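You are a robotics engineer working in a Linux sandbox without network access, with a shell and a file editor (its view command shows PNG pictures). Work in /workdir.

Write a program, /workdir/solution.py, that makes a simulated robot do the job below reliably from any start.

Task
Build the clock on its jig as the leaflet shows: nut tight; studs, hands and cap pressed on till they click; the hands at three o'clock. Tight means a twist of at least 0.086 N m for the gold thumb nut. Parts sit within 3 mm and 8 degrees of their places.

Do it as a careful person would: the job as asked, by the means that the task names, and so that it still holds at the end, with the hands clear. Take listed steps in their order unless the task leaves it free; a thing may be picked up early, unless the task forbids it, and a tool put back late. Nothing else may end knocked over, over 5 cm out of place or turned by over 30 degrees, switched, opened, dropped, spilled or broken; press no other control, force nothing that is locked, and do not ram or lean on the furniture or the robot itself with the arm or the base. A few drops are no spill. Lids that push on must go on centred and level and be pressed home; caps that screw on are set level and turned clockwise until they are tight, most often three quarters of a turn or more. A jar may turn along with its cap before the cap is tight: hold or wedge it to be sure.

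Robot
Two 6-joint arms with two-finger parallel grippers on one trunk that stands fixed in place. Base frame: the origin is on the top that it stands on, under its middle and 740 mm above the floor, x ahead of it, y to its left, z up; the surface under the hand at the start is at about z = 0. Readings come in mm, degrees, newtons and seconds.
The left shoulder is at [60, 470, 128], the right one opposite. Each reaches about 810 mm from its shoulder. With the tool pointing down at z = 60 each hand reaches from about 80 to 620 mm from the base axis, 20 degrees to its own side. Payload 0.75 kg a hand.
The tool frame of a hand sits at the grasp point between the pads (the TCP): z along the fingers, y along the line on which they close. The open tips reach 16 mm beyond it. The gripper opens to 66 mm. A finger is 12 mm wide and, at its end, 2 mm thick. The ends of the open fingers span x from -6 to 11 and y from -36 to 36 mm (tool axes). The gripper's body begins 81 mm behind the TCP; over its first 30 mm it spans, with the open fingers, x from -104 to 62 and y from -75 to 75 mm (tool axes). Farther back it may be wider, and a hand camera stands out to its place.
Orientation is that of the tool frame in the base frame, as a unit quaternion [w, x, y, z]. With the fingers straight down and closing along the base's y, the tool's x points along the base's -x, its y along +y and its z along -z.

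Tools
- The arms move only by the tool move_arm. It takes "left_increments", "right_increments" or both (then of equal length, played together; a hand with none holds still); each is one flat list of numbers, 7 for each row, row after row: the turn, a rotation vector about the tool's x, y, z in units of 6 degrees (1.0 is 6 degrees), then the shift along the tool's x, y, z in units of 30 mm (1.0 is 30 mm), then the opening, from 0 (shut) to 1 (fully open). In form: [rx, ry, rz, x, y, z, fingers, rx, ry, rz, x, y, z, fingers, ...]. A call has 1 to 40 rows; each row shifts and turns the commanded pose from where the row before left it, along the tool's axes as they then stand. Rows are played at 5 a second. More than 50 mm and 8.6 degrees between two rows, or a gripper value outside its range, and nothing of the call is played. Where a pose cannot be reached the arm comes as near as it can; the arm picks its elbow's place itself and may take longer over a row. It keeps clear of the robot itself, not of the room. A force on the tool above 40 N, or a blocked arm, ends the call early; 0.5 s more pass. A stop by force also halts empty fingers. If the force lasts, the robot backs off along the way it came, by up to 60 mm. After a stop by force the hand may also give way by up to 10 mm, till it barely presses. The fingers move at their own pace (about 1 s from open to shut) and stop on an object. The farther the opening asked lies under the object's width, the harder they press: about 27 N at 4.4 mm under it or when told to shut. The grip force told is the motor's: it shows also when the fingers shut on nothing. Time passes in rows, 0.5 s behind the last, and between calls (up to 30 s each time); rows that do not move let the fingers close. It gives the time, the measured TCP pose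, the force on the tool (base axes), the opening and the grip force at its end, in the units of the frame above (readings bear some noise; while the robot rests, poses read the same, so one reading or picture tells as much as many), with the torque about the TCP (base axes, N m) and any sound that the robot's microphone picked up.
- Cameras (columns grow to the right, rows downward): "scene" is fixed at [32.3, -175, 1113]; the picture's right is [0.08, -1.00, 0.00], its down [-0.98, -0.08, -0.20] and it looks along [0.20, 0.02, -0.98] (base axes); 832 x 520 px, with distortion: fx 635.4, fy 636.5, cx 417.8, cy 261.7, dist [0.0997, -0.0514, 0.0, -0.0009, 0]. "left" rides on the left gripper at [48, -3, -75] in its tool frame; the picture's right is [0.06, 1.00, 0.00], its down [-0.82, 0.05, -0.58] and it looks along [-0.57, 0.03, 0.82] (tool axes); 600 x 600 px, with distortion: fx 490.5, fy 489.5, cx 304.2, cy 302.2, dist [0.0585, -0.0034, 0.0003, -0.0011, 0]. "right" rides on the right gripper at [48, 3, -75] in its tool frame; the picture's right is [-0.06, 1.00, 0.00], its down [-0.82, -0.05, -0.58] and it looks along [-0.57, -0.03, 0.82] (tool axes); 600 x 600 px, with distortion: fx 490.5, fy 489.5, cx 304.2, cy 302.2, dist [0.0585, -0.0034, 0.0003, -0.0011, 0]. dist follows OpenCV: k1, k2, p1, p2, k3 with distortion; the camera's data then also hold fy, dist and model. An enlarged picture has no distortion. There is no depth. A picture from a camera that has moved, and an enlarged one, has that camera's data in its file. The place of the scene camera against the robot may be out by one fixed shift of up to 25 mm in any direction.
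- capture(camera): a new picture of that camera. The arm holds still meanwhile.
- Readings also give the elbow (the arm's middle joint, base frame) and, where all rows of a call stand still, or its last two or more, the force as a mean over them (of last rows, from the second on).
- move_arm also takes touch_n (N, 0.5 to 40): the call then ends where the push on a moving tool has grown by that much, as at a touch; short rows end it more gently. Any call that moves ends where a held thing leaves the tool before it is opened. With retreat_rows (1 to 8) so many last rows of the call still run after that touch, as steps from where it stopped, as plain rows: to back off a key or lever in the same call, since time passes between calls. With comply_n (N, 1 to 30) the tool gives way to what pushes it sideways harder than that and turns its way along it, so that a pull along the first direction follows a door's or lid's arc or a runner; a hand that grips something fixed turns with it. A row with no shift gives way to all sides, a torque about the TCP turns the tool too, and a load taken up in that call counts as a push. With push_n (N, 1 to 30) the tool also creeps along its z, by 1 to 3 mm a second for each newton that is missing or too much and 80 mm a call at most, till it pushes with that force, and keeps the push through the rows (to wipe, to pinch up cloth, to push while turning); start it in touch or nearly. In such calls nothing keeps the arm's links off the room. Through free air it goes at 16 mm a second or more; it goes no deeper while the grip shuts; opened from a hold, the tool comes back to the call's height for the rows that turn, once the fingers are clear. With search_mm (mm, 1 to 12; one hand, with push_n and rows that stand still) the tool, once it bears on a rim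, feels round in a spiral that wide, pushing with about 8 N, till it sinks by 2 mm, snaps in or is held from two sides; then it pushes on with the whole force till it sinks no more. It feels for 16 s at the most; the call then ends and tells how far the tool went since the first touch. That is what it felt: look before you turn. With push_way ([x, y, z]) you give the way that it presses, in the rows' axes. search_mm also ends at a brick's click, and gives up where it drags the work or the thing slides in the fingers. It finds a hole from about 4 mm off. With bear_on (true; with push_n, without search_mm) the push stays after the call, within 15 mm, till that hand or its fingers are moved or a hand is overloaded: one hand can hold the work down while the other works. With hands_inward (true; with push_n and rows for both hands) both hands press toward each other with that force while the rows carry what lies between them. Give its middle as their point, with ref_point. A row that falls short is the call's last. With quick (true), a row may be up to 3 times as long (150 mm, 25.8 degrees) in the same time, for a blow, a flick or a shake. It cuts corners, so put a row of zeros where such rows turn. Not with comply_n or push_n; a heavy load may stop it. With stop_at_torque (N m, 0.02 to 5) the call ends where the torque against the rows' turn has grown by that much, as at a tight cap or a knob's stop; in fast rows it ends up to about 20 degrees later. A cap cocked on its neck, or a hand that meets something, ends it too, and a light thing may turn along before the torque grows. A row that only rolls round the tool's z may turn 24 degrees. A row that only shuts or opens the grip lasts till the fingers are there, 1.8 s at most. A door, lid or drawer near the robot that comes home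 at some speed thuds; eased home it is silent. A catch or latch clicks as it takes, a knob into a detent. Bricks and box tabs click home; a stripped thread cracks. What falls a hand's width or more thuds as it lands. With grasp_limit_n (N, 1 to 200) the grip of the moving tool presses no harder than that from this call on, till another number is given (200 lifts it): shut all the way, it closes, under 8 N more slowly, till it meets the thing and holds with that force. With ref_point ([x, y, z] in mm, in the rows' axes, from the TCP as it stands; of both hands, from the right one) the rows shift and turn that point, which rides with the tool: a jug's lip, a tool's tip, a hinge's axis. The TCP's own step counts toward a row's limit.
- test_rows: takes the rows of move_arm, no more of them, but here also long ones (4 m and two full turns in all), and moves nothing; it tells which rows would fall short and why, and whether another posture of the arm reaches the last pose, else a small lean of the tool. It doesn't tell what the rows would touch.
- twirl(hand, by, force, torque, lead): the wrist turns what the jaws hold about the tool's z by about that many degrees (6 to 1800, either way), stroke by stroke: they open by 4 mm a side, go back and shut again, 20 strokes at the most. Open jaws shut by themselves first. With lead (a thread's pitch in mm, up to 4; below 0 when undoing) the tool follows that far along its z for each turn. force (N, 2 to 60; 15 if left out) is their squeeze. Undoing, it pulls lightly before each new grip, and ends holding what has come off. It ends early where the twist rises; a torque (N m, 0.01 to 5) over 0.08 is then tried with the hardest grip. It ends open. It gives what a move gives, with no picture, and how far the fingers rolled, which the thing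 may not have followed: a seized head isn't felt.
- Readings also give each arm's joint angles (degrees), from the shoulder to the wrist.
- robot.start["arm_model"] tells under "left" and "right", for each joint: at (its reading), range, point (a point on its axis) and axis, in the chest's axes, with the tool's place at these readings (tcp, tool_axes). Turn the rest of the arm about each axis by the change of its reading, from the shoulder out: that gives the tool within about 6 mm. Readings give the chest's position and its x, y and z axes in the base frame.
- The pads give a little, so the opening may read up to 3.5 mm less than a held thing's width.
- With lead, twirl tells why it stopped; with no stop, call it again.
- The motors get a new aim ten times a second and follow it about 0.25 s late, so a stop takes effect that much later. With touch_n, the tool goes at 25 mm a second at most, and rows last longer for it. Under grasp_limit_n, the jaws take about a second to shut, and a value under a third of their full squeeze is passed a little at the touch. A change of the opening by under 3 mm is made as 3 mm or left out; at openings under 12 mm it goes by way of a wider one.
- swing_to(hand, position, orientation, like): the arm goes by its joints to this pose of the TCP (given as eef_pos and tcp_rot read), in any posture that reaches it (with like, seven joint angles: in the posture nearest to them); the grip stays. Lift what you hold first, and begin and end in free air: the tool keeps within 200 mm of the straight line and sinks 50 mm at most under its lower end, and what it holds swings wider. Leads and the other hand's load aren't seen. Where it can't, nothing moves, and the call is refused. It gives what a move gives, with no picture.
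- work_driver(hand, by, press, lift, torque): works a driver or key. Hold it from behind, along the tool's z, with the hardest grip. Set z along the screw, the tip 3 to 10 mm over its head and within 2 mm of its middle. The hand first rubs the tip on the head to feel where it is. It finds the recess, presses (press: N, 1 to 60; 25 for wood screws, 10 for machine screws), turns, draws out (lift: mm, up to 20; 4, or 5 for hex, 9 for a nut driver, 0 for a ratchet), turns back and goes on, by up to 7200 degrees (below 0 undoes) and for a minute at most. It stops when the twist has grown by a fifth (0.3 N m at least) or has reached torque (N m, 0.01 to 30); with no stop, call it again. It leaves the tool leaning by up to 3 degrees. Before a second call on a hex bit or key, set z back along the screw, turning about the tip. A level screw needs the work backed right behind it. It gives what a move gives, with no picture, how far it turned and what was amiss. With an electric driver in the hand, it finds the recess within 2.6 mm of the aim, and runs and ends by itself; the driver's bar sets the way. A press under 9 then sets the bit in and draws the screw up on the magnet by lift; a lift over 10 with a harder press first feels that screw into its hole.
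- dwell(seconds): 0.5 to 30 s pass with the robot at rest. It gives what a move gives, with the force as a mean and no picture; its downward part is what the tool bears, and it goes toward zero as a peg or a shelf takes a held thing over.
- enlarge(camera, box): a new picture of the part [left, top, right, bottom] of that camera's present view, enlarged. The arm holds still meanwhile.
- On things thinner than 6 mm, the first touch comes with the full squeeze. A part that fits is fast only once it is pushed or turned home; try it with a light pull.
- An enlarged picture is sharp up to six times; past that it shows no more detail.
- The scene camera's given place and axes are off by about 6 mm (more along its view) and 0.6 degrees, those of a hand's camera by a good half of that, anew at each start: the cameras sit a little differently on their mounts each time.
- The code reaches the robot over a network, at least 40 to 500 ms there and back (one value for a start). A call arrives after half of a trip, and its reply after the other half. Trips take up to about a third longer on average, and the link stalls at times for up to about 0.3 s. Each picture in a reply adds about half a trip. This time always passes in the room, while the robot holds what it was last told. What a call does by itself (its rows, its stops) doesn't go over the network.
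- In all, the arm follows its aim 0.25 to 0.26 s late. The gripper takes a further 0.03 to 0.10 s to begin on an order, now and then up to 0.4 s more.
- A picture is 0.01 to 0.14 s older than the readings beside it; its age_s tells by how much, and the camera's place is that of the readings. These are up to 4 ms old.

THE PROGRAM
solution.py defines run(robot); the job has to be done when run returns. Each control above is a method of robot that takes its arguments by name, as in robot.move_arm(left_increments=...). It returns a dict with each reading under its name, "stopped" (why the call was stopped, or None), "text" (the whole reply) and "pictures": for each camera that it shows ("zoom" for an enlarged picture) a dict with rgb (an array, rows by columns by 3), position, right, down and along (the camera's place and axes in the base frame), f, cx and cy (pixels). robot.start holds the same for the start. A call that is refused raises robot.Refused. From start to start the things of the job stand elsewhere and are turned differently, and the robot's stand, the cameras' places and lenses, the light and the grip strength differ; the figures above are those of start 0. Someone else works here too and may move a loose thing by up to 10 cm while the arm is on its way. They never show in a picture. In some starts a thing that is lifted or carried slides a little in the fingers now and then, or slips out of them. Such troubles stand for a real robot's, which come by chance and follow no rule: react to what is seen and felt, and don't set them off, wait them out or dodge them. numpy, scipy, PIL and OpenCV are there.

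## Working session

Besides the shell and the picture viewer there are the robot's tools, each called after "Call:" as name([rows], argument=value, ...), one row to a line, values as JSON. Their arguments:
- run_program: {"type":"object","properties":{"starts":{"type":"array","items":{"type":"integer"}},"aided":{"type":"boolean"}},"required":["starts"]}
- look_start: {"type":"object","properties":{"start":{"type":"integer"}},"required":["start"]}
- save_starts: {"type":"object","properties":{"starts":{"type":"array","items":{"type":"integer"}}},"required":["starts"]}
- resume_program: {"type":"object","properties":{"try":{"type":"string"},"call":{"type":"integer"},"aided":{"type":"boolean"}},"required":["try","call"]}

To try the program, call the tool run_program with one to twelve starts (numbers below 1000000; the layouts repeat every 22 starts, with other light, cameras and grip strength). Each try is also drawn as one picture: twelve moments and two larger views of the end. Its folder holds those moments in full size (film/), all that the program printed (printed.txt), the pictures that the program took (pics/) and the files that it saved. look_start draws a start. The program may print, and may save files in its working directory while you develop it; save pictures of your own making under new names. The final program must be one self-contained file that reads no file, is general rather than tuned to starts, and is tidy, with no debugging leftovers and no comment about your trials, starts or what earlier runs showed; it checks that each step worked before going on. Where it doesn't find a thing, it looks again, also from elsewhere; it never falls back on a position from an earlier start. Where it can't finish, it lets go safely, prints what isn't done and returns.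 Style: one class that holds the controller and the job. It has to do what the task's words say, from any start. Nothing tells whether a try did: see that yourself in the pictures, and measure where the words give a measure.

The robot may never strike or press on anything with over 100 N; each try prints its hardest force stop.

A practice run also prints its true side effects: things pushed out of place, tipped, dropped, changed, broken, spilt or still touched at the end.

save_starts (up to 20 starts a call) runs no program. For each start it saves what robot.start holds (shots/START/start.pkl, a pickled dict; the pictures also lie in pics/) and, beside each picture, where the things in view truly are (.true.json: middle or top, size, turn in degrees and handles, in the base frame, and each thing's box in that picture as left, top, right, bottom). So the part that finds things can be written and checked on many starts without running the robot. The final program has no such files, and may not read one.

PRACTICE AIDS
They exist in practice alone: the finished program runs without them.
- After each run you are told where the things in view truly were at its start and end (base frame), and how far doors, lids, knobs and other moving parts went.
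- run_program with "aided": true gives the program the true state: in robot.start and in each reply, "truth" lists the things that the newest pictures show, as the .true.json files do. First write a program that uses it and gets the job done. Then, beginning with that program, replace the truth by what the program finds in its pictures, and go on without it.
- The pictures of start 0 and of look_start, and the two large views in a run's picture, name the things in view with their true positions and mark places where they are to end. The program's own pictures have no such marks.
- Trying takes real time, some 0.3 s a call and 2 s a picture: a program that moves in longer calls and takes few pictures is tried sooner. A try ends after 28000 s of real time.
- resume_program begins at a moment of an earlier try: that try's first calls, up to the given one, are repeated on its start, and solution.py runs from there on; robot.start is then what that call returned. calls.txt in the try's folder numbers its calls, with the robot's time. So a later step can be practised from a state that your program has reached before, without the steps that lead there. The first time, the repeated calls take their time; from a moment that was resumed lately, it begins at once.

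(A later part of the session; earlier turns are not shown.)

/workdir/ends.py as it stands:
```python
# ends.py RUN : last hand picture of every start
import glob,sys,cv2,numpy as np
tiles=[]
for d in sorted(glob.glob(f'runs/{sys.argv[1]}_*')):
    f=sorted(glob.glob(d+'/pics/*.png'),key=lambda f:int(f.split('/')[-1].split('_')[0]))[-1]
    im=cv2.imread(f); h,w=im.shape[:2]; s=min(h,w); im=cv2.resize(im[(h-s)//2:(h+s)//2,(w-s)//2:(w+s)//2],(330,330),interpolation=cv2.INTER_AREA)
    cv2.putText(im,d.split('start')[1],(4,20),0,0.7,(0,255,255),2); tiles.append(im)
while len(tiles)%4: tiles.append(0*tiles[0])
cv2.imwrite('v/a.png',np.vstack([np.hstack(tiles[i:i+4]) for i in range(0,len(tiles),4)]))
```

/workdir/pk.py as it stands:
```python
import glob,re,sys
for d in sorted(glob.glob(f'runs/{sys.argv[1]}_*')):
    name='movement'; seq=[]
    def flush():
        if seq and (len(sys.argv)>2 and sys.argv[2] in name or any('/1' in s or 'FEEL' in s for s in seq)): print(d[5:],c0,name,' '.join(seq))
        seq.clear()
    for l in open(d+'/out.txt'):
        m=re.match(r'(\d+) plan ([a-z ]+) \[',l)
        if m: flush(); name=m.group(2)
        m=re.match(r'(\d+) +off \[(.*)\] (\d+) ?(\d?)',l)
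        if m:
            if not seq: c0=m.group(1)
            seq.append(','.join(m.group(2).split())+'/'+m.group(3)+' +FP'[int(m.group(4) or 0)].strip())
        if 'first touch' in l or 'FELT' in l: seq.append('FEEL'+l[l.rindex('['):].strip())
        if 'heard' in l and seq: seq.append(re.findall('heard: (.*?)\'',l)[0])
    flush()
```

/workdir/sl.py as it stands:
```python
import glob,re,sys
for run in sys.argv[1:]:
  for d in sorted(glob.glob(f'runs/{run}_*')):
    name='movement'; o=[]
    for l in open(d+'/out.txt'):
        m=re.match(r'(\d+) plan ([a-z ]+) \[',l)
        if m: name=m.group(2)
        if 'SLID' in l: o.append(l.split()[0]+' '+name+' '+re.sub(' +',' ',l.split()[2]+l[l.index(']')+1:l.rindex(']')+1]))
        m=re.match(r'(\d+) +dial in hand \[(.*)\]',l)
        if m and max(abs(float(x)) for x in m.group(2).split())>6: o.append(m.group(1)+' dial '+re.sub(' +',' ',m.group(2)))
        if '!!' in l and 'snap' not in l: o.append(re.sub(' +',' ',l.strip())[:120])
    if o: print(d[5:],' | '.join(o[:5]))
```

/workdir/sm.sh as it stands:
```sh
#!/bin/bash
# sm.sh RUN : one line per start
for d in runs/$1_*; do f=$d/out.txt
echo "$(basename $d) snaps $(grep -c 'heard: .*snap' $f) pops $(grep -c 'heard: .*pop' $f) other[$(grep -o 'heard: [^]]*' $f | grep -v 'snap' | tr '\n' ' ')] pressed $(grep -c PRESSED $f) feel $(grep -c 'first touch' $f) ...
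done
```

Call:
run_program(starts=[110,111,112,113,114,115,116,117,118,119,120,121])

```text
start 110: the program ran to its end; ended at 1087 s after 719 calls; force stops 0; side effects: none; picture: runs/043_start110/film.png
truly, at the start (base frame, mm): clock movement middle [436.0, 119.0, 30.0], turned -3.0 degrees; poured dial middle [261.0, -19.0, 43.0], turned -41.0 degrees; rubber washer middle [340.0, -316.0, 22.0], turned 98.0 degrees; steel washer middle [347.0, -369.0, 21.0], turned 98.0 degrees; gold thumb nut middle [354.0, -421.0, 16.0], turned 98.0 degrees; gold stud middle [261.0, -472.0, 14.0], turned 98.0 degrees; gold stud middle [300.0, -418.0, 14.0], turned 98.0 degrees; gold stud middle [203.0, -383.0, 14.0], turned 98.0 degrees; gold stud middle [209.0, -430.0, 14.0], turned 98.0 degrees; pearl stud middle [196.0, -335.0, 14.0], turned 98.0 degrees; pearl stud middle [248.0, -376.0, 14.0], turned 98.0 degrees; pearl stud middle [216.0, -478.0, 14.0], turned 98.0 degrees; pearl stud middle [288.0, -323.0, 14.0], turned 98.0 degrees; pearl stud middle [255.0, -424.0, 14.0], turned 98.0 degrees; pearl stud middle [307.0, -465.0, 14.0], turned 98.0 degrees; pearl stud middle [294.0, -370.0, 14.0], turned 98.0 degrees
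truly, at the end (base frame, mm): clock movement middle [311.0, -185.0, 57.0], turned -90.0 degrees; poured dial middle [297.0, -185.0, 49.0], turned -90.0 degrees; steel washer middle [297.0, -185.0, 53.0], turned 116.0 degrees; gold thumb nut middle [298.0, -185.0, 59.0], turned 91.0 degrees; gold stud middle [297.0, -252.0, 55.0], turned 122.0 degrees; gold stud middle [364.0, -185.0, 55.0], turned 179.0 degrees; gold stud middle [230.0, -186.0, 55.0], turned 145.0 degrees; gold stud middle [297.0, -118.0, 55.0], turned 84.0 degrees; pearl stud middle [330.0, -127.0, 55.0], turned 37.0 degrees; pearl stud middle [239.0, -152.0, 55.0], turned 126.0 degrees; pearl stud middle [355.0, -152.0, 55.0], turned -124.0 degrees; pearl stud middle [355.0, -219.0, 55.0], turned 149.0 degrees; pearl stud middle [263.0, -127.0, 55.0], turned 98.0 degrees; pearl stud middle [264.0, -243.0, 55.0], turned 125.0 degrees; pearl stud middle [331.0, -243.0, 55.0], turned 125.0 degrees; pearl stud middle [239.0, -219.0, 55.0], turned 126.0 degrees

start 111: the program ran to its end; ended at 957 s after 737 calls; force stops 0; side effects: none; picture: runs/043_start111/film.png
truly, at the start (base frame, mm): clock movement middle [426.0, 31.0, 30.0], turned -1.0 degrees; poured dial middle [265.0, 35.0, 43.0], turned -68.0 degrees; rubber washer middle [353.0, -338.0, 22.0], turned 93.0 degrees; steel washer middle [356.0, -392.0, 21.0], turned 93.0 degrees; gold thumb nut middle [358.0, -444.0, 16.0], turned 93.0 degrees; gold stud middle [261.0, -486.0, 14.0], turned 93.0 degrees; gold stud middle [305.0, -436.0, 14.0], turned 93.0 degrees; gold stud middle [211.0, -392.0, 14.0], turned 93.0 degrees; gold stud middle [213.0, -440.0, 14.0], turned 93.0 degrees; pearl stud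 middle [209.0, -344.0, 14.0], turned 93.0 degrees; pearl stud middle [257.0, -390.0, 14.0], turned 93.0 degrees; pearl stud middle [215.0, -488.0, 14.0], turned 93.0 degrees; pearl stud middle [300.0, -340.0, 14.0], turned 93.0 degrees; pearl stud middle [259.0, -438.0, 14.0], turned 93.0 degrees; pearl stud middle [307.0, -484.0, 14.0], turned 93.0 degrees; pearl stud middle [303.0, -388.0, 14.0], turned 93.0 degrees
truly, at the end (base frame, mm): clock movement middle [361.0, -185.0, 57.0], turned -90.0 degrees; poured dial middle [347.0, -185.0, 49.0], turned -90.0 degrees; steel washer middle [348.0, -185.0, 53.0], turned 118.0 degrees; gold thumb nut middle [348.0, -185.0, 59.0], turned 96.0 degrees; gold stud middle [347.0, -252.0, 55.0], turned 148.0 degrees; gold stud middle [414.0, -185.0, 55.0], turned 169.0 degrees; gold stud middle [280.0, -185.0, 55.0], turned 125.0 degrees; gold stud middle [347.0, -118.0, 55.0], turned 53.0 degrees; pearl stud middle [381.0, -127.0, 55.0], turned 18.0 degrees; pearl stud middle [289.0, -151.0, 55.0], turned 125.0 degrees; pearl stud middle [405.0, -151.0, 55.0], turned -156.0 degrees; pearl stud middle [405.0, -218.0, 55.0], turned 145.0 degrees; pearl stud middle [314.0, -127.0, 55.0], turned 89.0 degrees; pearl stud middle [314.0, -243.0, 55.0], turned 143.0 degrees; pearl stud middle [381.0, -243.0, 55.0], turned 125.0 degrees; pearl stud middle [289.0, -218.0, 55.0], turned 121.0 degrees

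start 112: the program ran to its end; ended at 1023 s after 729 calls; force stops 0; side effects: none; picture: runs/043_start112/film.png
truly, at the start (base frame, mm): clock movement middle [524.0, 109.0, 30.0], turned -15.0 degrees; poured dial middle [208.0, -68.0, 43.0], turned -65.0 degrees; rubber washer middle [342.0, -339.0, 22.0], turned 96.0 degrees; steel washer middle [348.0, -393.0, 21.0], turned 96.0 degrees; gold thumb nut middle [353.0, -444.0, 16.0], turned 96.0 degrees; gold stud middle [259.0, -493.0, 14.0], turned 96.0 degrees; gold stud middle [300.0, -440.0, 14.0], turned 96.0 degrees; gold stud middle [203.0, -403.0, 14.0], turned 96.0 degrees; gold stud middle [208.0, -451.0, 14.0], turned 96.0 degrees; pearl stud middle [198.0, -355.0, 14.0], turned 96.0 degrees; pearl stud middle [249.0, -398.0, 14.0], turned 96.0 degrees; pearl stud middle [214.0, -498.0, 14.0], turned 96.0 degrees; pearl stud middle [289.0, -345.0, 14.0], turned 96.0 degrees; pearl stud middle [254.0, -445.0, 14.0], turned 96.0 degrees; pearl stud middle [305.0, -488.0, 14.0], turned 96.0 degrees; pearl stud middle [294.0, -393.0, 14.0], turned 96.0 degrees
truly, at the end (base frame, mm): clock movement middle [361.0, -185.0, 57.0], turned -90.0 degrees; poured dial middle [348.0, -185.0, 49.0], turned -90.0 degrees; rubber washer middle [348.0, -185.0, 44.0], turned 117.0 degrees; steel washer middle [348.0, -185.0, 53.0], turned 113.0 degrees; gold thumb nut middle [348.0, -185.0, 59.0], turned 97.0 degrees; gold stud middle [347.0, -252.0, 55.0], turned 96.0 degrees; gold stud middle [415.0, -185.0, 55.0], turned 173.0 degrees; gold stud middle [281.0, -184.0, 55.0], turned 112.0 degrees; gold stud middle [348.0, -118.0, 55.0], turned 68.0 degrees; pearl stud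 middle [381.0, -127.0, 55.0], turned 21.0 degrees; pearl stud middle [290.0, -151.0, 55.0], turned 125.0 degrees; pearl stud middle [406.0, -151.0, 55.0], turned -147.0 degrees; pearl stud middle [405.0, -218.0, 55.0], turned 145.0 degrees; pearl stud middle [314.0, -126.0, 55.0], turned 96.0 degrees; pearl stud middle [314.0, -243.0, 55.0], turned 96.0 degrees; pearl stud middle [381.0, -243.0, 55.0], turned 128.0 degrees
hour hand: it is not where it was

start 113: the program ran to its end; ended at 1046 s after 739 calls; force stops 0; side effects: none; picture: runs/043_start113/film.png
truly, at the start (base frame, mm): clock movement middle [424.0, 90.0, 30.0], turned -31.0 degrees; poured dial middle [201.0, -24.0, 43.0], turned -85.0 degrees; rubber washer middle [334.0, -353.0, 22.0], turned 95.0 degrees; steel washer middle [339.0, -407.0, 21.0], turned 95.0 degrees; gold thumb nut middle [344.0, -459.0, 16.0], turned 95.0 degrees; gold stud middle [249.0, -505.0, 14.0], turned 95.0 degrees; gold stud middle [290.0, -453.0, 14.0], turned 95.0 degrees; gold stud middle [194.0, -414.0, 14.0], turned 95.0 degrees; gold stud middle [199.0, -462.0, 14.0], turned 95.0 degrees; pearl stud middle [190.0, -366.0, 14.0], turned 95.0 degrees; pearl stud middle [240.0, -410.0, 14.0], turned 95.0 degrees; pearl stud middle [203.0, -510.0, 14.0], turned 95.0 degrees; pearl stud middle [282.0, -358.0, 14.0], turned 95.0 degrees; pearl stud middle [245.0, -458.0, 14.0], turned 95.0 degrees; pearl stud middle [295.0, -501.0, 14.0], turned 95.0 degrees; pearl stud middle [286.0, -406.0, 14.0], turned 95.0 degrees
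truly, at the end (base frame, mm): clock movement middle [311.0, -184.0, 57.0], turned -90.0 degrees; poured dial middle [298.0, -184.0, 49.0], turned -90.0 degrees; rubber washer middle [298.0, -185.0, 44.0], turned 119.0 degrees; steel washer middle [299.0, -185.0, 53.0], turned 117.0 degrees; gold thumb nut middle [298.0, -184.0, 59.0], turned 90.0 degrees; gold stud middle [298.0, -251.0, 55.0], turned 94.0 degrees; gold stud middle [365.0, -185.0, 55.0], turned -177.0 degrees; gold stud middle [231.0, -184.0, 55.0], turned 127.0 degrees; gold stud middle [299.0, -117.0, 55.0], turned 67.0 degrees; pearl stud middle [332.0, -126.0, 55.0], turned 50.0 degrees; pearl stud middle [240.0, -150.0, 55.0], turned 83.0 degrees; pearl stud middle [356.0, -151.0, 55.0], turned -159.0 degrees; pearl stud middle [356.0, -218.0, 55.0], turned 147.0 degrees; pearl stud middle [265.0, -126.0, 55.0], turned 71.0 degrees; pearl stud middle [264.0, -242.0, 55.0], turned 95.0 degrees; pearl stud middle [331.0, -243.0, 55.0], turned 123.0 degrees

start 114: the program ran to its end; ended at 1018 s after 710 calls; force stops 0; side effects: none; picture: runs/043_start114/film.png
truly, at the start (base frame, mm): clock movement middle [499.0, 105.0, 30.0], turned 22.0 degrees; poured dial middle [288.0, -10.0, 43.0], turned -46.0 degrees; rubber washer middle [358.0, -366.0, 22.0], turned 83.0 degrees; steel washer middle [351.0, -419.0, 21.0], turned 83.0 degrees; gold thumb nut middle [345.0, -471.0, 16.0], turned 83.0 degrees; gold stud middle [242.0, -497.0, 14.0], turned 83.0 degrees; gold stud middle [294.0, -455.0, 14.0], turned 83.0 degrees; gold stud middle [208.0, -396.0, 14.0], turned 83.0 degrees; gold stud middle [202.0, -443.0, 14.0], turned 83.0 degrees; pearl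 stud middle [214.0, -348.0, 14.0], turned 83.0 degrees; pearl stud middle [254.0, -401.0, 14.0], turned 83.0 degrees; pearl stud middle [197.0, -491.0, 14.0], turned 83.0 degrees; pearl stud middle [305.0, -359.0, 14.0], turned 83.0 degrees; pearl stud middle [248.0, -449.0, 14.0], turned 83.0 degrees; pearl stud middle [288.0, -502.0, 14.0], turned 83.0 degrees; pearl stud middle [300.0, -407.0, 14.0], turned 83.0 degrees
truly, at the end (base frame, mm): clock movement middle [361.0, -185.0, 57.0], turned -90.0 degrees; poured dial middle [347.0, -186.0, 49.0], turned -90.0 degrees; steel washer middle [347.0, -186.0, 53.0], turned 118.0 degrees; gold thumb nut middle [348.0, -185.0, 59.0], turned 86.0 degrees; gold stud middle [347.0, -253.0, 55.0], turned 98.0 degrees; gold stud middle [414.0, -186.0, 55.0], turned 172.0 degrees; gold stud middle [280.0, -186.0, 55.0], turned 75.0 degrees; gold stud middle [347.0, -119.0, 55.0], turned 32.0 degrees; pearl stud middle [380.0, -128.0, 55.0], turned 8.0 degrees; pearl stud middle [289.0, -152.0, 55.0], turned 111.0 degrees; pearl stud middle [405.0, -152.0, 55.0], turned -132.0 degrees; pearl stud middle [405.0, -219.0, 55.0], turned 131.0 degrees; pearl stud middle [313.0, -128.0, 55.0], turned 63.0 degrees; pearl stud middle [314.0, -244.0, 55.0], turned 68.0 degrees; pearl stud middle [381.0, -244.0, 55.0], turned 115.0 degrees; pearl stud middle [289.0, -219.0, 55.0], turned 115.0 degrees

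start 115: the program ran to its end; ended at 985 s after 686 calls; force stops 0; side effects: none; picture: runs/043_start115/film.png
truly, at the start (base frame, mm): clock movement middle [544.0, 72.0, 30.0], turned -26.0 degrees; poured dial middle [214.0, -8.0, 43.0], turned -55.0 degrees; rubber washer middle [388.0, -357.0, 22.0], turned 88.0 degrees; steel washer middle [386.0, -411.0, 21.0], turned 88.0 degrees; gold thumb nut middle [384.0, -463.0, 16.0], turned 88.0 degrees; gold stud middle [284.0, -497.0, 14.0], turned 88.0 degrees; gold stud middle [331.0, -451.0, 14.0], turned 88.0 degrees; gold stud middle [241.0, -399.0, 14.0], turned 88.0 degrees; gold stud middle [240.0, -447.0, 14.0], turned 88.0 degrees; pearl stud middle [243.0, -351.0, 14.0], turned 88.0 degrees; pearl stud middle [287.0, -401.0, 14.0], turned 88.0 degrees; pearl stud middle [238.0, -495.0, 14.0], turned 88.0 degrees; pearl stud middle [335.0, -355.0, 14.0], turned 88.0 degrees; pearl stud middle [286.0, -449.0, 14.0], turned 88.0 degrees; pearl stud middle [330.0, -499.0, 14.0], turned 88.0 degrees; pearl stud middle [333.0, -403.0, 14.0], turned 88.0 degrees
truly, at the end (base frame, mm): clock movement middle [361.0, -185.0, 57.0], turned -90.0 degrees; poured dial middle [347.0, -186.0, 49.0], turned -90.0 degrees; rubber washer middle [348.0, -185.0, 44.0], turned 114.0 degrees; steel washer middle [347.0, -186.0, 53.0], turned 119.0 degrees; gold thumb nut middle [348.0, -185.0, 59.0], turned 90.0 degrees; gold stud middle [347.0, -253.0, 55.0], turned 89.0 degrees; gold stud middle [414.0, -185.0, 55.0], turned 176.0 degrees; gold stud middle [280.0, -186.0, 55.0], turned 96.0 degrees; gold stud middle [347.0, -119.0, 55.0], turned 60.0 degrees; pearl stud middle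 [380.0, -128.0, 55.0], turned 24.0 degrees; pearl stud middle [289.0, -152.0, 55.0], turned 120.0 degrees; pearl stud middle [405.0, -152.0, 55.0], turned -172.0 degrees; pearl stud middle [405.0, -219.0, 55.0], turned 136.0 degrees; pearl stud middle [313.0, -128.0, 55.0], turned 88.0 degrees; pearl stud middle [314.0, -244.0, 55.0], turned 75.0 degrees; pearl stud middle [381.0, -244.0, 55.0], turned 120.0 degrees

start 116: the program ran to its end; ended at 1006 s after 692 calls; force stops 0; side effects: none; picture: runs/043_start116/film.png
truly, at the start (base frame, mm): clock movement middle [434.0, 100.0, 30.0], turned 31.0 degrees; poured dial middle [197.0, 11.0, 43.0], turned -86.0 degrees; rubber washer middle [354.0, -340.0, 22.0], turned 84.0 degrees; steel washer middle [348.0, -394.0, 21.0], turned 84.0 degrees; gold thumb nut middle [342.0, -446.0, 16.0], turned 84.0 degrees; gold stud middle [239.0, -472.0, 14.0], turned 84.0 degrees; gold stud middle [290.0, -430.0, 14.0], turned 84.0 degrees; gold stud middle [204.0, -372.0, 14.0], turned 84.0 degrees; gold stud middle [199.0, -420.0, 14.0], turned 84.0 degrees; pearl stud middle [210.0, -324.0, 14.0], turned 84.0 degrees; pearl stud middle [250.0, -377.0, 14.0], turned 84.0 degrees; pearl stud middle [194.0, -467.0, 14.0], turned 84.0 degrees; pearl stud middle [301.0, -334.0, 14.0], turned 84.0 degrees; pearl stud middle [245.0, -425.0, 14.0], turned 84.0 degrees; pearl stud middle [285.0, -478.0, 14.0], turned 84.0 degrees; pearl stud middle [296.0, -382.0, 14.0], turned 84.0 degrees
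truly, at the end (base frame, mm): poured dial middle [297.0, -186.0, 49.0], turned -90.0 degrees; steel washer middle [297.0, -186.0, 53.0], turned 120.0 degrees; gold thumb nut middle [297.0, -185.0, 59.0], turned 92.0 degrees; gold stud middle [298.0, -253.0, 55.0], turned 108.0 degrees; gold stud middle [364.0, -185.0, 55.0], turned 164.0 degrees; gold stud middle [230.0, -186.0, 55.0], turned 112.0 degrees; gold stud middle [297.0, -119.0, 55.0], turned 36.0 degrees; pearl stud middle [330.0, -127.0, 55.0], turned 23.0 degrees; pearl stud middle [239.0, -153.0, 55.0], turned 115.0 degrees; pearl stud middle [355.0, -152.0, 55.0], turned -147.0 degrees; pearl stud middle [356.0, -219.0, 55.0], turned 134.0 degrees; pearl stud middle [263.0, -128.0, 55.0], turned 55.0 degrees; pearl stud middle [264.0, -244.0, 55.0], turned 108.0 degrees; pearl stud middle [331.0, -243.0, 55.0], turned 111.0 degrees; pearl stud middle [240.0, -220.0, 55.0], turned 111.0 degrees; short hour hand middle [298.0, -204.0, 69.0], turned -90.0 degrees

start 117: the program ran to its end; ended at 1068 s after 729 calls; force stops 0; side effects: none; picture: runs/043_start117/film.png
truly, at the start (base frame, mm): clock movement middle [448.0, 35.0, 30.0], turned -2.0 degrees; poured dial middle [280.0, 27.0, 43.0], turned -81.0 degrees; rubber washer middle [341.0, -327.0, 22.0], turned 91.0 degrees; steel washer middle [342.0, -381.0, 21.0], turned 91.0 degrees; gold thumb nut middle [343.0, -433.0, 16.0], turned 91.0 degrees; gold stud middle [245.0, -474.0, 14.0], turned 91.0 degrees; gold stud middle [290.0, -425.0, 14.0], turned 91.0 degrees; gold stud middle [197.0, -379.0, 14.0], turned 91.0 degrees; gold stud middle [198.0, -427.0, 14.0], turned 91.0 degrees; pearl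 stud middle [196.0, -331.0, 14.0], turned 91.0 degrees; pearl stud middle [243.0, -378.0, 14.0], turned 91.0 degrees; pearl stud middle [199.0, -475.0, 14.0], turned 91.0 degrees; pearl stud middle [288.0, -329.0, 14.0], turned 91.0 degrees; pearl stud middle [244.0, -426.0, 14.0], turned 91.0 degrees; pearl stud middle [291.0, -473.0, 14.0], turned 91.0 degrees; pearl stud middle [289.0, -377.0, 14.0], turned 91.0 degrees
truly, at the end (base frame, mm): clock movement middle [360.0, -185.0, 57.0], turned -90.0 degrees; poured dial middle [347.0, -185.0, 49.0], turned -90.0 degrees; steel washer middle [347.0, -185.0, 53.0], turned 118.0 degrees; gold thumb nut middle [347.0, -185.0, 59.0], turned 96.0 degrees; gold stud middle [347.0, -252.0, 55.0], turned -179.0 degrees; gold stud middle [414.0, -185.0, 55.0], turned 172.0 degrees; gold stud middle [280.0, -185.0, 55.0], turned 108.0 degrees; gold stud middle [347.0, -118.0, 55.0], turned 52.0 degrees; pearl stud middle [381.0, -127.0, 55.0], turned 31.0 degrees; pearl stud middle [289.0, -151.0, 55.0], turned 120.0 degrees; pearl stud middle [405.0, -152.0, 55.0], turned -139.0 degrees; pearl stud middle [405.0, -219.0, 55.0], turned 143.0 degrees; pearl stud middle [314.0, -127.0, 55.0], turned 67.0 degrees; pearl stud middle [314.0, -243.0, 55.0], turned 115.0 degrees; pearl stud middle [381.0, -243.0, 55.0], turned 123.0 degrees; pearl stud middle [289.0, -218.0, 55.0], turned 119.0 degrees

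start 118: the program ran to its end; ended at 1143 s after 715 calls; force stops 0; side effects: none; picture: runs/043_start118/film.png
truly, at the start (base frame, mm): clock movement middle [407.0, 14.0, 30.0], turned -19.0 degrees; poured dial middle [190.0, 42.0, 43.0], turned -72.0 degrees; rubber washer middle [351.0, -326.0, 22.0], turned 92.0 degrees; steel washer middle [353.0, -380.0, 21.0], turned 92.0 degrees; gold thumb nut middle [355.0, -432.0, 16.0], turned 92.0 degrees; gold stud middle [257.0, -473.0, 14.0], turned 92.0 degrees; gold stud middle [301.0, -423.0, 14.0], turned 92.0 degrees; gold stud middle [208.0, -379.0, 14.0], turned 92.0 degrees; gold stud middle [209.0, -427.0, 14.0], turned 92.0 degrees; pearl stud middle [206.0, -331.0, 14.0], turned 92.0 degrees; pearl stud middle [254.0, -377.0, 14.0], turned 92.0 degrees; pearl stud middle [211.0, -475.0, 14.0], turned 92.0 degrees; pearl stud middle [298.0, -327.0, 14.0], turned 92.0 degrees; pearl stud middle [255.0, -425.0, 14.0], turned 92.0 degrees; pearl stud middle [303.0, -471.0, 14.0], turned 92.0 degrees; pearl stud middle [300.0, -375.0, 14.0], turned 92.0 degrees
truly, at the end (base frame, mm): clock movement middle [311.0, -185.0, 57.0], turned -90.0 degrees; poured dial middle [298.0, -184.0, 49.0], turned -91.0 degrees; rubber washer middle [299.0, -185.0, 44.0], turned 117.0 degrees; steel washer middle [299.0, -185.0, 53.0], turned 117.0 degrees; gold thumb nut middle [298.0, -185.0, 59.0], turned 93.0 degrees; gold stud middle [298.0, -251.0, 55.0], turned 116.0 degrees; gold stud middle [365.0, -185.0, 55.0], turned 149.0 degrees; gold stud middle [231.0, -184.0, 55.0], turned 124.0 degrees; gold stud middle [299.0, -117.0, 55.0], turned 45.0 degrees; pearl stud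 middle [333.0, -127.0, 55.0], turned 17.0 degrees; pearl stud middle [241.0, -150.0, 55.0], turned 124.0 degrees; pearl stud middle [357.0, -152.0, 55.0], turned -150.0 degrees; pearl stud middle [356.0, -219.0, 55.0], turned 144.0 degrees; pearl stud middle [266.0, -126.0, 55.0], turned 88.0 degrees; pearl stud middle [264.0, -242.0, 55.0], turned 116.0 degrees; pearl stud middle [331.0, -243.0, 55.0], turned 125.0 degrees

start 119: the program ran to its end; ended at 1152 s after 700 calls; force stops 0; side effects: none; picture: runs/043_start119/film.png
truly, at the start (base frame, mm): clock movement middle [446.0, 33.0, 30.0], turned 21.0 degrees; poured dial middle [214.0, -21.0, 43.0], turned -59.0 degrees; rubber washer middle [410.0, -365.0, 22.0], turned 76.0 degrees; steel washer middle [397.0, -417.0, 21.0], turned 76.0 degrees; gold thumb nut middle [384.0, -468.0, 16.0], turned 76.0 degrees; gold stud middle [279.0, -480.0, 14.0], turned 76.0 degrees; gold stud middle [335.0, -445.0, 14.0], turned 76.0 degrees; gold stud middle [258.0, -376.0, 14.0], turned 76.0 degrees; gold stud middle [246.0, -422.0, 14.0], turned 76.0 degrees; pearl stud middle [269.0, -329.0, 14.0], turned 76.0 degrees; pearl stud middle [302.0, -387.0, 14.0], turned 76.0 degrees; pearl stud middle [234.0, -469.0, 14.0], turned 76.0 degrees; pearl stud middle [359.0, -352.0, 14.0], turned 76.0 degrees; pearl stud middle [290.0, -434.0, 14.0], turned 76.0 degrees; pearl stud middle [323.0, -491.0, 14.0], turned 76.0 degrees; pearl stud middle [347.0, -398.0, 14.0], turned 76.0 degrees
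truly, at the end (base frame, mm): clock movement middle [361.0, -185.0, 57.0], turned -90.0 degrees; poured dial middle [347.0, -186.0, 49.0], turned -89.0 degrees; steel washer middle [347.0, -186.0, 53.0], turned 118.0 degrees; gold thumb nut middle [348.0, -185.0, 59.0], turned 86.0 degrees; gold stud middle [348.0, -253.0, 55.0], turned 123.0 degrees; gold stud middle [414.0, -185.0, 55.0], turned 164.0 degrees; gold stud middle [280.0, -187.0, 55.0], turned 108.0 degrees; gold stud middle [346.0, -119.0, 55.0], turned 6.0 degrees; pearl stud middle [380.0, -128.0, 55.0], turned 17.0 degrees; pearl stud middle [289.0, -153.0, 55.0], turned 105.0 degrees; pearl stud middle [405.0, -152.0, 55.0], turned -134.0 degrees; pearl stud middle [405.0, -219.0, 55.0], turned 124.0 degrees; pearl stud middle [313.0, -128.0, 55.0], turned 72.0 degrees; pearl stud middle [314.0, -244.0, 55.0], turned 76.0 degrees; pearl stud middle [381.0, -244.0, 55.0], turned 108.0 degrees; pearl stud middle [289.0, -220.0, 55.0], turned 114.0 degrees

start 120: the program ran to its end; ended at 1193 s after 737 calls; force stops 0; side effects: none; picture: runs/043_start120/film.png
truly, at the start (base frame, mm): clock movement middle [408.0, 87.0, 30.0], turned 7.0 degrees; poured dial middle [241.0, 14.0, 43.0], turned -66.0 degrees; rubber washer middle [335.0, -316.0, 22.0], turned 88.0 degrees; steel washer middle [333.0, -370.0, 21.0], turned 88.0 degrees; gold thumb nut middle [331.0, -422.0, 16.0], turned 88.0 degrees; gold stud middle [231.0, -457.0, 14.0], turned 88.0 degrees; gold stud middle [278.0, -410.0, 14.0], turned 88.0 degrees; gold stud middle [188.0, -359.0, 14.0], turned 88.0 degrees; gold stud middle [186.0, -407.0, 14.0], turned 88.0 degrees; pearl stud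 middle [190.0, -311.0, 14.0], turned 88.0 degrees; pearl stud middle [234.0, -361.0, 14.0], turned 88.0 degrees; pearl stud middle [185.0, -455.0, 14.0], turned 88.0 degrees; pearl stud middle [282.0, -315.0, 14.0], turned 88.0 degrees; pearl stud middle [232.0, -409.0, 14.0], turned 88.0 degrees; pearl stud middle [277.0, -458.0, 14.0], turned 88.0 degrees; pearl stud middle [280.0, -363.0, 14.0], turned 88.0 degrees
truly, at the end (base frame, mm): poured dial middle [298.0, -186.0, 49.0], turned -90.0 degrees; steel washer middle [298.0, -186.0, 53.0], turned 123.0 degrees; gold thumb nut middle [298.0, -185.0, 59.0], turned 92.0 degrees; gold stud middle [298.0, -253.0, 55.0], turned 100.0 degrees; gold stud middle [365.0, -185.0, 55.0], turned 173.0 degrees; gold stud middle [231.0, -186.0, 55.0], turned 128.0 degrees; gold stud middle [298.0, -119.0, 55.0], turned 58.0 degrees; pearl stud middle [331.0, -127.0, 55.0], turned 28.0 degrees; pearl stud middle [240.0, -152.0, 55.0], turned 120.0 degrees; pearl stud middle [356.0, -152.0, 55.0], turned -149.0 degrees; pearl stud middle [356.0, -219.0, 55.0], turned 124.0 degrees; pearl stud middle [264.0, -128.0, 55.0], turned 92.0 degrees; pearl stud middle [265.0, -244.0, 55.0], turned 116.0 degrees; pearl stud middle [332.0, -243.0, 55.0], turned 116.0 degrees; pearl stud middle [240.0, -219.0, 55.0], turned 127.0 degrees; short hour hand middle [298.0, -204.0, 69.0], turned -90.0 degrees

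start 121: the program ran to its end; ended at 1207 s after 736 calls; force stops 0; side effects: none; picture: runs/043_start121/film.png
truly, at the start (base frame, mm): clock movement middle [432.0, 55.0, 30.0], turned -33.0 degrees; poured dial middle [198.0, -64.0, 43.0], turned -75.0 degrees; rubber washer middle [339.0, -352.0, 22.0], turned 99.0 degrees; steel washer middle [348.0, -406.0, 21.0], turned 99.0 degrees; gold thumb nut middle [356.0, -457.0, 16.0], turned 99.0 degrees; gold stud middle [264.0, -510.0, 14.0], turned 99.0 degrees; gold stud middle [302.0, -456.0, 14.0], turned 99.0 degrees; gold stud middle [204.0, -423.0, 14.0], turned 99.0 degrees; gold stud middle [211.0, -470.0, 14.0], turned 99.0 degrees; pearl stud middle [196.0, -376.0, 14.0], turned 99.0 degrees; pearl stud middle [249.0, -416.0, 14.0], turned 99.0 degrees; pearl stud middle [219.0, -518.0, 14.0], turned 99.0 degrees; pearl stud middle [287.0, -361.0, 14.0], turned 99.0 degrees; pearl stud middle [257.0, -463.0, 14.0], turned 99.0 degrees; pearl stud middle [310.0, -503.0, 14.0], turned 99.0 degrees; pearl stud middle [294.0, -408.0, 14.0], turned 99.0 degrees
truly, at the end (base frame, mm): clock movement middle [361.0, -185.0, 57.0], turned -90.0 degrees; poured dial middle [347.0, -186.0, 49.0], turned -90.0 degrees; steel washer middle [347.0, -186.0, 53.0], turned 116.0 degrees; gold thumb nut middle [348.0, -185.0, 59.0], turned 89.0 degrees; gold stud middle [347.0, -253.0, 55.0], turned 84.0 degrees; gold stud middle [414.0, -186.0, 55.0], turned -172.0 degrees; gold stud middle [280.0, -186.0, 55.0], turned 132.0 degrees; gold stud middle [347.0, -119.0, 55.0], turned 71.0 degrees; pearl stud middle [380.0, -128.0, 55.0], turned 54.0 degrees; pearl stud middle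 [289.0, -153.0, 55.0], turned 120.0 degrees; pearl stud middle [405.0, -152.0, 55.0], turned -170.0 degrees; pearl stud middle [405.0, -219.0, 55.0], turned 152.0 degrees; pearl stud middle [313.0, -128.0, 55.0], turned 100.0 degrees; pearl stud middle [314.0, -244.0, 55.0], turned 99.0 degrees; pearl stud middle [381.0, -244.0, 55.0], turned 132.0 degrees; pearl stud middle [289.0, -220.0, 55.0], turned 132.0 degrees
```

```bash
cd /workdir && ./sm.sh 043 2>&1 | cut -c1-200 | head -40; grep -h TIME runs/043_*/out.txt | cut -c1-200 | head -30
```

```text
043_start110 snaps 15 pops 0 other[] pressed 2 feel 0 slid 2 wider 0 mis 0 | h m0.77 0.4 0.1;h m0.84 -0.3 0.1;m m0.71 2.8 1.2;m m0.97 0.9 0.2;c [0.1 0. ;
043_start111 snaps 15 pops 0 other[] pressed 2 feel 0 slid 0 wider 0 mis 0 | h m0.72 0.6 -0.3;h m0.84 -0.7 -0.5;m m0.60 2.4 0.1;m m0.98 0.3 1.3;c [0.4 0. ;
043_start112 snaps 15 pops 0 other[] pressed 5 feel 0 slid 1 wider 0 mis 1 | h m0.80 0.4 0.3;h m0.87 -0.9 0.3;m m0.71 2.4 1.4;m m0.95 0.5 0.3;c [0.2 0. ;
043_start113 snaps 15 pops 0 other[] pressed 2 feel 0 slid 1 wider 0 mis 0 | h m0.74 0.9 -0.3;h m0.89 -0.8 -0.5;m m0.81 1.7 2.6;m m0.86 1.8 -0.7;m m0.95 0.1 -2.3;c [-0.2 0. ;
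043_start114 snaps 15 pops 0 other[] pressed 2 feel 0 slid 0 wider 0 mis 0 | h [0.4 0. ;h m0.82 0.1 0.1;m m0.71 3.1 -1.7;m m0.95 0.8 -2.3;c [0.2 0. ;
043_start115 snaps 15 pops 0 other[] pressed 2 feel 0 slid 2 wider 0 mis 0 | h m0.75 1.2 -0.1;h m0.82 0.6 -0.2;m m0.73 2.5 1.2;m m0.98 0.6 0.1;c [0. -0. ;
043_start116 snaps 15 pops 0 other[] pressed 2 feel 0 slid 0 wider 0 mis 0 | h m0.70 0.9 -0.2;h m0.82 -0.3 -0.2;m m0.69 2.1 1.3;m m0.96 0.3 0.7;c [0. 0. ;
043_start117 snaps 15 pops 0 other[] pressed 2 feel 0 slid 0 wider 0 mis 0 | h m0.78 0.7 -0.4;h m0.86 -0.6 -0.3;m m0.81 2.9 3.9;m m0.82 2.6 -0.8;m m0.96 0.6 -2.9;c [0.1 0. ;
043_start118 snaps 15 pops 0 other[] pressed 3 feel 0 slid 2 wider 0 mis 0 | h m0.78 -0. -0.1;h m0.85 -1.4 0.1;m m0.68 1.8 -1.3;m [-0.4 0. ;c [-0.2 0. ;
043_start119 snaps 15 pops 0 other[] pressed 3 feel 0 slid 2 wider 0 mis 0 | h m0.74 1.1 0.1;h m0.85 0.3 0.2;m m0.71 3.9 0.9;m m0.94 0.8 0.3;c [0. -0. ;
043_start120 snaps 15 pops 0 other[] pressed 2 feel 0 slid 0 wider 0 mis 0 | h m0.79 1.3 -0.1;h m0.84 -0.3 -0.1;m m0.81 2.1 2.9;m m0.91 2. 0.6;m m0.96 0.5 -1.7;c [-0.1 0. ;
043_start121 snaps 15 pops 0 other[] pressed 2 feel 0 slid 3 wider 0 mis 0 | h m0.74 0.8 -0.1;h [0.4 0. ;m m0.65 2.3 0.8;m m0.97 0.6 -0.5;c [0.1 -0. ;
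717 TIME hour hand m0.58 [ 0.2 -0.   0.3 -0.  -0.   0.3]
717 TIME minute hand m0.68 [ 0.3  0.2  0.3 -0.  -0.   0.5]
735 TIME hour hand m0.61 [ 0.2 -0.   0.3 -0.  -0.  -0.1]
735 TIME minute hand m0.73 [ 0.3  0.1  0.5 -0.  -0.   1.9]
727 TIME hour hand m0.58 [-0.1 -0.3  0.5 -0.  -0.   0.1]
727 TIME minute hand m0.65 [-0.2 -0.2  0.4 -0.  -0.   0.9]
737 TIME hour hand m0.58 [-0.2 -0.1 -0.2  0.   0.  -1. ]
737 TIME minute hand m0.77 [-0.3 -0.1 -0.1  0.  -0.  -2.4]
708 TIME hour hand m0.59 [ 0.1 -0.1  0.1  0.   0.  -0.3]
708 TIME minute hand m0.74 [ 0.   0.   0.2 -0.  -0.  -2.2]
684 TIME hour hand m0.54 [ 0.4 -0.1  0.3  0.   0.   0. ]
684 TIME minute hand m0.78 [ 0.3 -0.   0.5  0.  -0.   0.3]
690 TIME hour hand m0.59 [ 0.  -0.   0.   0.  -0.  -0.3]
690 TIME minute hand m0.73 [ 0.   0.1  0.2 -0.  -0.   1. ]
727 TIME hour hand m0.60 [-0.1 -0.2  0.1  0.  -0.  -0.1]
727 TIME minute hand m0.71 [-0.1 -0.1  0.3 -0.  -0.  -2.4]
713 TIME hour hand m0.55 [-0.1 -0.5  0.   0.   0.  -0.2]
713 TIME minute hand m0.81 [-0.2 -0.5  0.2  0.  -0.  -2.2]
698 TIME hour hand m0.56 [-0.   0.  -0.   0.   0.   0.4]
698 TIME minute hand m0.79 [-0.   0.1  0.2  0.  -0.   0.6]
735 TIME hour hand m0.58 [ 0.2  0.1  0.2 -0.  -0.  -0.3]
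735 TIME minute hand m0.77 [ 0.1  0.2  0.3 -0.  -0.  -1.7]
732 TIME hour hand m0.55 [ 0.3 -0.3  0.3  0.   0.   0.1]
732 TIME minute hand m0.80 [ 0.2 -0.2  0.3 -0.  -0.  -0.4]
```

```bash
cd /workdir && python3 ends.py 043; python3 pk.py 043 | cut -c1-200 | head -30; python3 sl.py 043 | cut -c1-200 | head -40; wc -l src/*.py
```

```text
043_start110 315 gold stud 0.1,0.2,4.4/0 0.3,0.1,4.3/0 0.4,0.3,4.2/0+ 0.6,0.2,3.6/1 0.5,0.1,1.5/1 snap
043_start110 391 gold stud 0.2,0.7,5.7/0 0.1,0.9,5.5/0+ -0.1,-0.2,5.7/1 -0.6,-0.,3.1/1 0.2,0.3,2.4/1 0.1,0.4,2.3/1+ -0.5,0.1,2.8/1F -0.4,0.4,2.3/2 -0.3,0.6,2.2/2 -0.1,1.,2.1/2+ snap
043_start111 672 minute hand -0.1,0.2,11.3/0 0.2,0.4,8.3/0 0.3,0.5,8./0 0.3,0.5,8./0+ -0.2,-0.6,5.2/1 0.3,-0.4,2.1/1 snap
043_start111 710 cap 0.5,1.2,4.7/0 0.8,1.5,4.6/0+ 0.,0.4,4.7/1 1.3,1.4,4.6/1 1.5,2.2,4.4/1+ 0.2,1.,4.6/1F -0.2,-0.8,2.2/2 -0.2,-0.6,1.6/2 snap
043_start112 677 minute hand 1.4,-0.7,13./0 0.9,0.1,9.9/0 0.4,0.3,8.3/0 0.5,0.3,8.3/0 0.7,0.6,8.2/0+ 0.3,-0.1,8.4/1 0.,-0.6,5.5/1 0.4,-0.1,2./1 snap
043_start113 437 pearl stud 0.1,0.3,4.3/0 0.1,0.2,4.3/0 0.1,0.2,4.2/0+ -0.5,-0.1,2.2/1 snap
043_start113 525 pearl stud -0.6,-1.1,8.7/0 -0.,0.1,6.3/0 -0.,0.4,4.8/0 -0.1,0.2,4.6/0 0.,0.1,4.4/0+ -0.3,-0.4,3./1 -0.2,-0.2,1.5/1 snap
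043_start113 644 hour hand 0.5,-0.4,20.1/0 0.4,0.6,17.6/0 -0.,0.3,15.1/0 0.4,0.5,12.5/0 -0.4,0.8,10.9/0 0.1,0.8,8.6/0 0.3,0.8,8.2/0 0.3,0.8,8.2/0+ 1.,-0.2,8.3/1 1.1,0.,8.3/1+ -1.2,-0.9,2.6/1F -0.2,0.1
043_start114 614 hour hand 0.7,0.8,19.7/0 0.3,0.5,18.1/0 -0.2,1.3,15.5/0 1.1,0.,13.7/0 1.1,1.1,11.7/0 0.9,1.1,11./0 0.5,0.8,7.6/0+ 0.6,0.8,7.2/0 0.7,1.1,6.9/0+ -0.1,-0.2,8.1/1 0.8,0.6,5.3/1+ 0.5,0.6,3
043_start115 362 gold stud 0.3,-0.,5./0 0.2,-0.1,4.9/0 0.1,-0.1,4.8/0+ 0.6,0.3,5.4/1 0.6,0.2,5.3/1+ -0.4,-0.7,2.6/1F 0.1,-0.1,2./1 snap
043_start116 577 pearl stud 0.6,0.7,4.7/0 0.5,0.7,4.5/0 0.5,0.7,4.4/0+ 0.2,0.,2.4/1 0.6,0.2,1.2/1 snap
043_start117 325 gold stud 0.4,0.3,4.5/0 0.4,0.2,4.3/0 0.4,0.1,4.2/0+ 0.8,0.4,5.2/1 0.8,0.4,5.2/1+ -0.5,-0.7,2.6/1F -0.3,-0.4,1.9/1 snap
043_start117 524 pearl stud 0.6,0.5,4.7/0 0.4,0.5,4.6/0 0.5,0.6,4.4/0+ -0.3,-0.3,3.7/1 -0.3,-0.2,1.7/1 snap
043_start117 553 pearl stud -0.2,0.7,4.8/0 -0.3,0.6,4.6/0+ -0.6,-0.2,4.7/1 0.4,0.,2.4/1 0.5,0.3,1.8/1 snap
043_start117 668 minute hand 0.2,0.4,12.6/0 0.3,0.3,10.3/0 0.8,0.8,8.2/0 0.9,0.8,8.2/0 0.9,0.8,8.2/0+ 0.1,-0.1,3.3/1 0.3,-0.,1.3/1 snap
043_start118 688 cap 0.4,0.3,4.6/0 1.3,1.3,4.4/0 2.2,1.7,3.7/0+ 1.7,1.1,6.3/1 2.3,1.5,5.9/1+ -0.7,-0.9,3.5/1F -0.5,-0.9,3.2/1 -0.8,-0.8,2.5/1+ -0.7,-0.8,2.4/1F snap
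043_start119 384 gold stud 0.5,0.3,4.8/0 0.5,0.2,4.7/0 0.3,0.2,4.6/0+ -0.2,-0.1,8.7/1 -0.1,-0.,5.6/1 0.4,0.3,3./1 0.7,0.6,1.8/1 snap
043_start120 437 pearl stud 0.5,0.5,4.9/0 0.3,0.5,4.6/0 0.3,0.4,4.5/0+ 0.1,0.1,4.8/1 -0.1,0.2,1.5/1+ snap
043_start120 468 pearl stud 0.6,0.3,4.6/0 0.6,0.1,4.5/0 0.2,0.1,4.1/0+ -0.6,-0.6,1.8/1 snap
043_start120 500 pearl stud 0.6,-0.4,4.7/0 0.3,-0.3,4.3/0 0.2,-0.4,4.3/0+ 0.3,-0.,4.8/1 0.3,0.1,1.7/1+ snap
043_start120 560 pearl stud -0.1,0.2,9./0 0.1,0.5,7.1/0 0.4,0.6,5.9/0 0.5,0.5,5.1/0+ 0.3,0.5,5./0 0.2,0.4,4.9/0+ -0.2,-0.,3.2/1 -0.1,0.2,1.7/1 snap
043_start121 434 pearl stud 0.4,0.1,5.6/0 0.4,-0.,5.5/0+ 0.5,-0.2,3.7/1 0.5,-0.2,2.7/1 0.5,-0.1,2.7/1+ 0.4,0.,2.8/1F snap
043_start110 386 gold stud m0.78 m0.96 [ 0.4 0.1 -0.9 0.1 -0.2 0. ] | 528 pearl stud m0.75 m0.99 [ 1.3 0.1 0.1 0. 0.1 -0. ]
043_start112 156 steel washer m0.70 m0.90 [ 0.8 0. -0.6 0. -1.1 -0. ]
043_start113 147 steel washer m0.57 m0.77 [ 0.9 0.1 -0.8 0. -1. -0. ]
043_start115 462 pearl stud m0.57 m0.86 [-1.5 -0. 0.1 -0. -0.1 -0. ] | 576 pearl stud m0.66 m0.99 [-0. -0. 2.3 -0. -0.2 -0. ]
043_start118 601 hour hand m0.81 m1.00 [ 1. -0. 0.8 -0.1 -2.9 -0.2] | 692 cap m0.75 m0.94 [ 1.1 0.1 -2.2 0. 0.3 -0. ]
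043_start119 141 steel washer m0.82 m0.98 [-0.3 -0.1 1.4 0. 1.3 -0. ] | 143 steel washer m0.56 m0.82 [ 1.1 0.1 -1.4 -0. -1.1 0. ]
043_start121 148 steel washer m0.68 m0.94 [ 0.8 0.1 -0.9 -0. -1. 0. ] | 485 pearl stud m0.45 m0.76 [ 0.2 -0. 1.8 -0. -0.1 -0. ] | 560 pearl stud m0.84 m0.99 [ 0.2 -0. 1.6 -0. -0.1 0. ]
  221 src/a_geometry.py
  270 src/b_shapes.py
  199 src/c_vision.py
  361 src/d_control.py
  712 src/e_job.py
   98 src/z_dev.py
 1861 total
```

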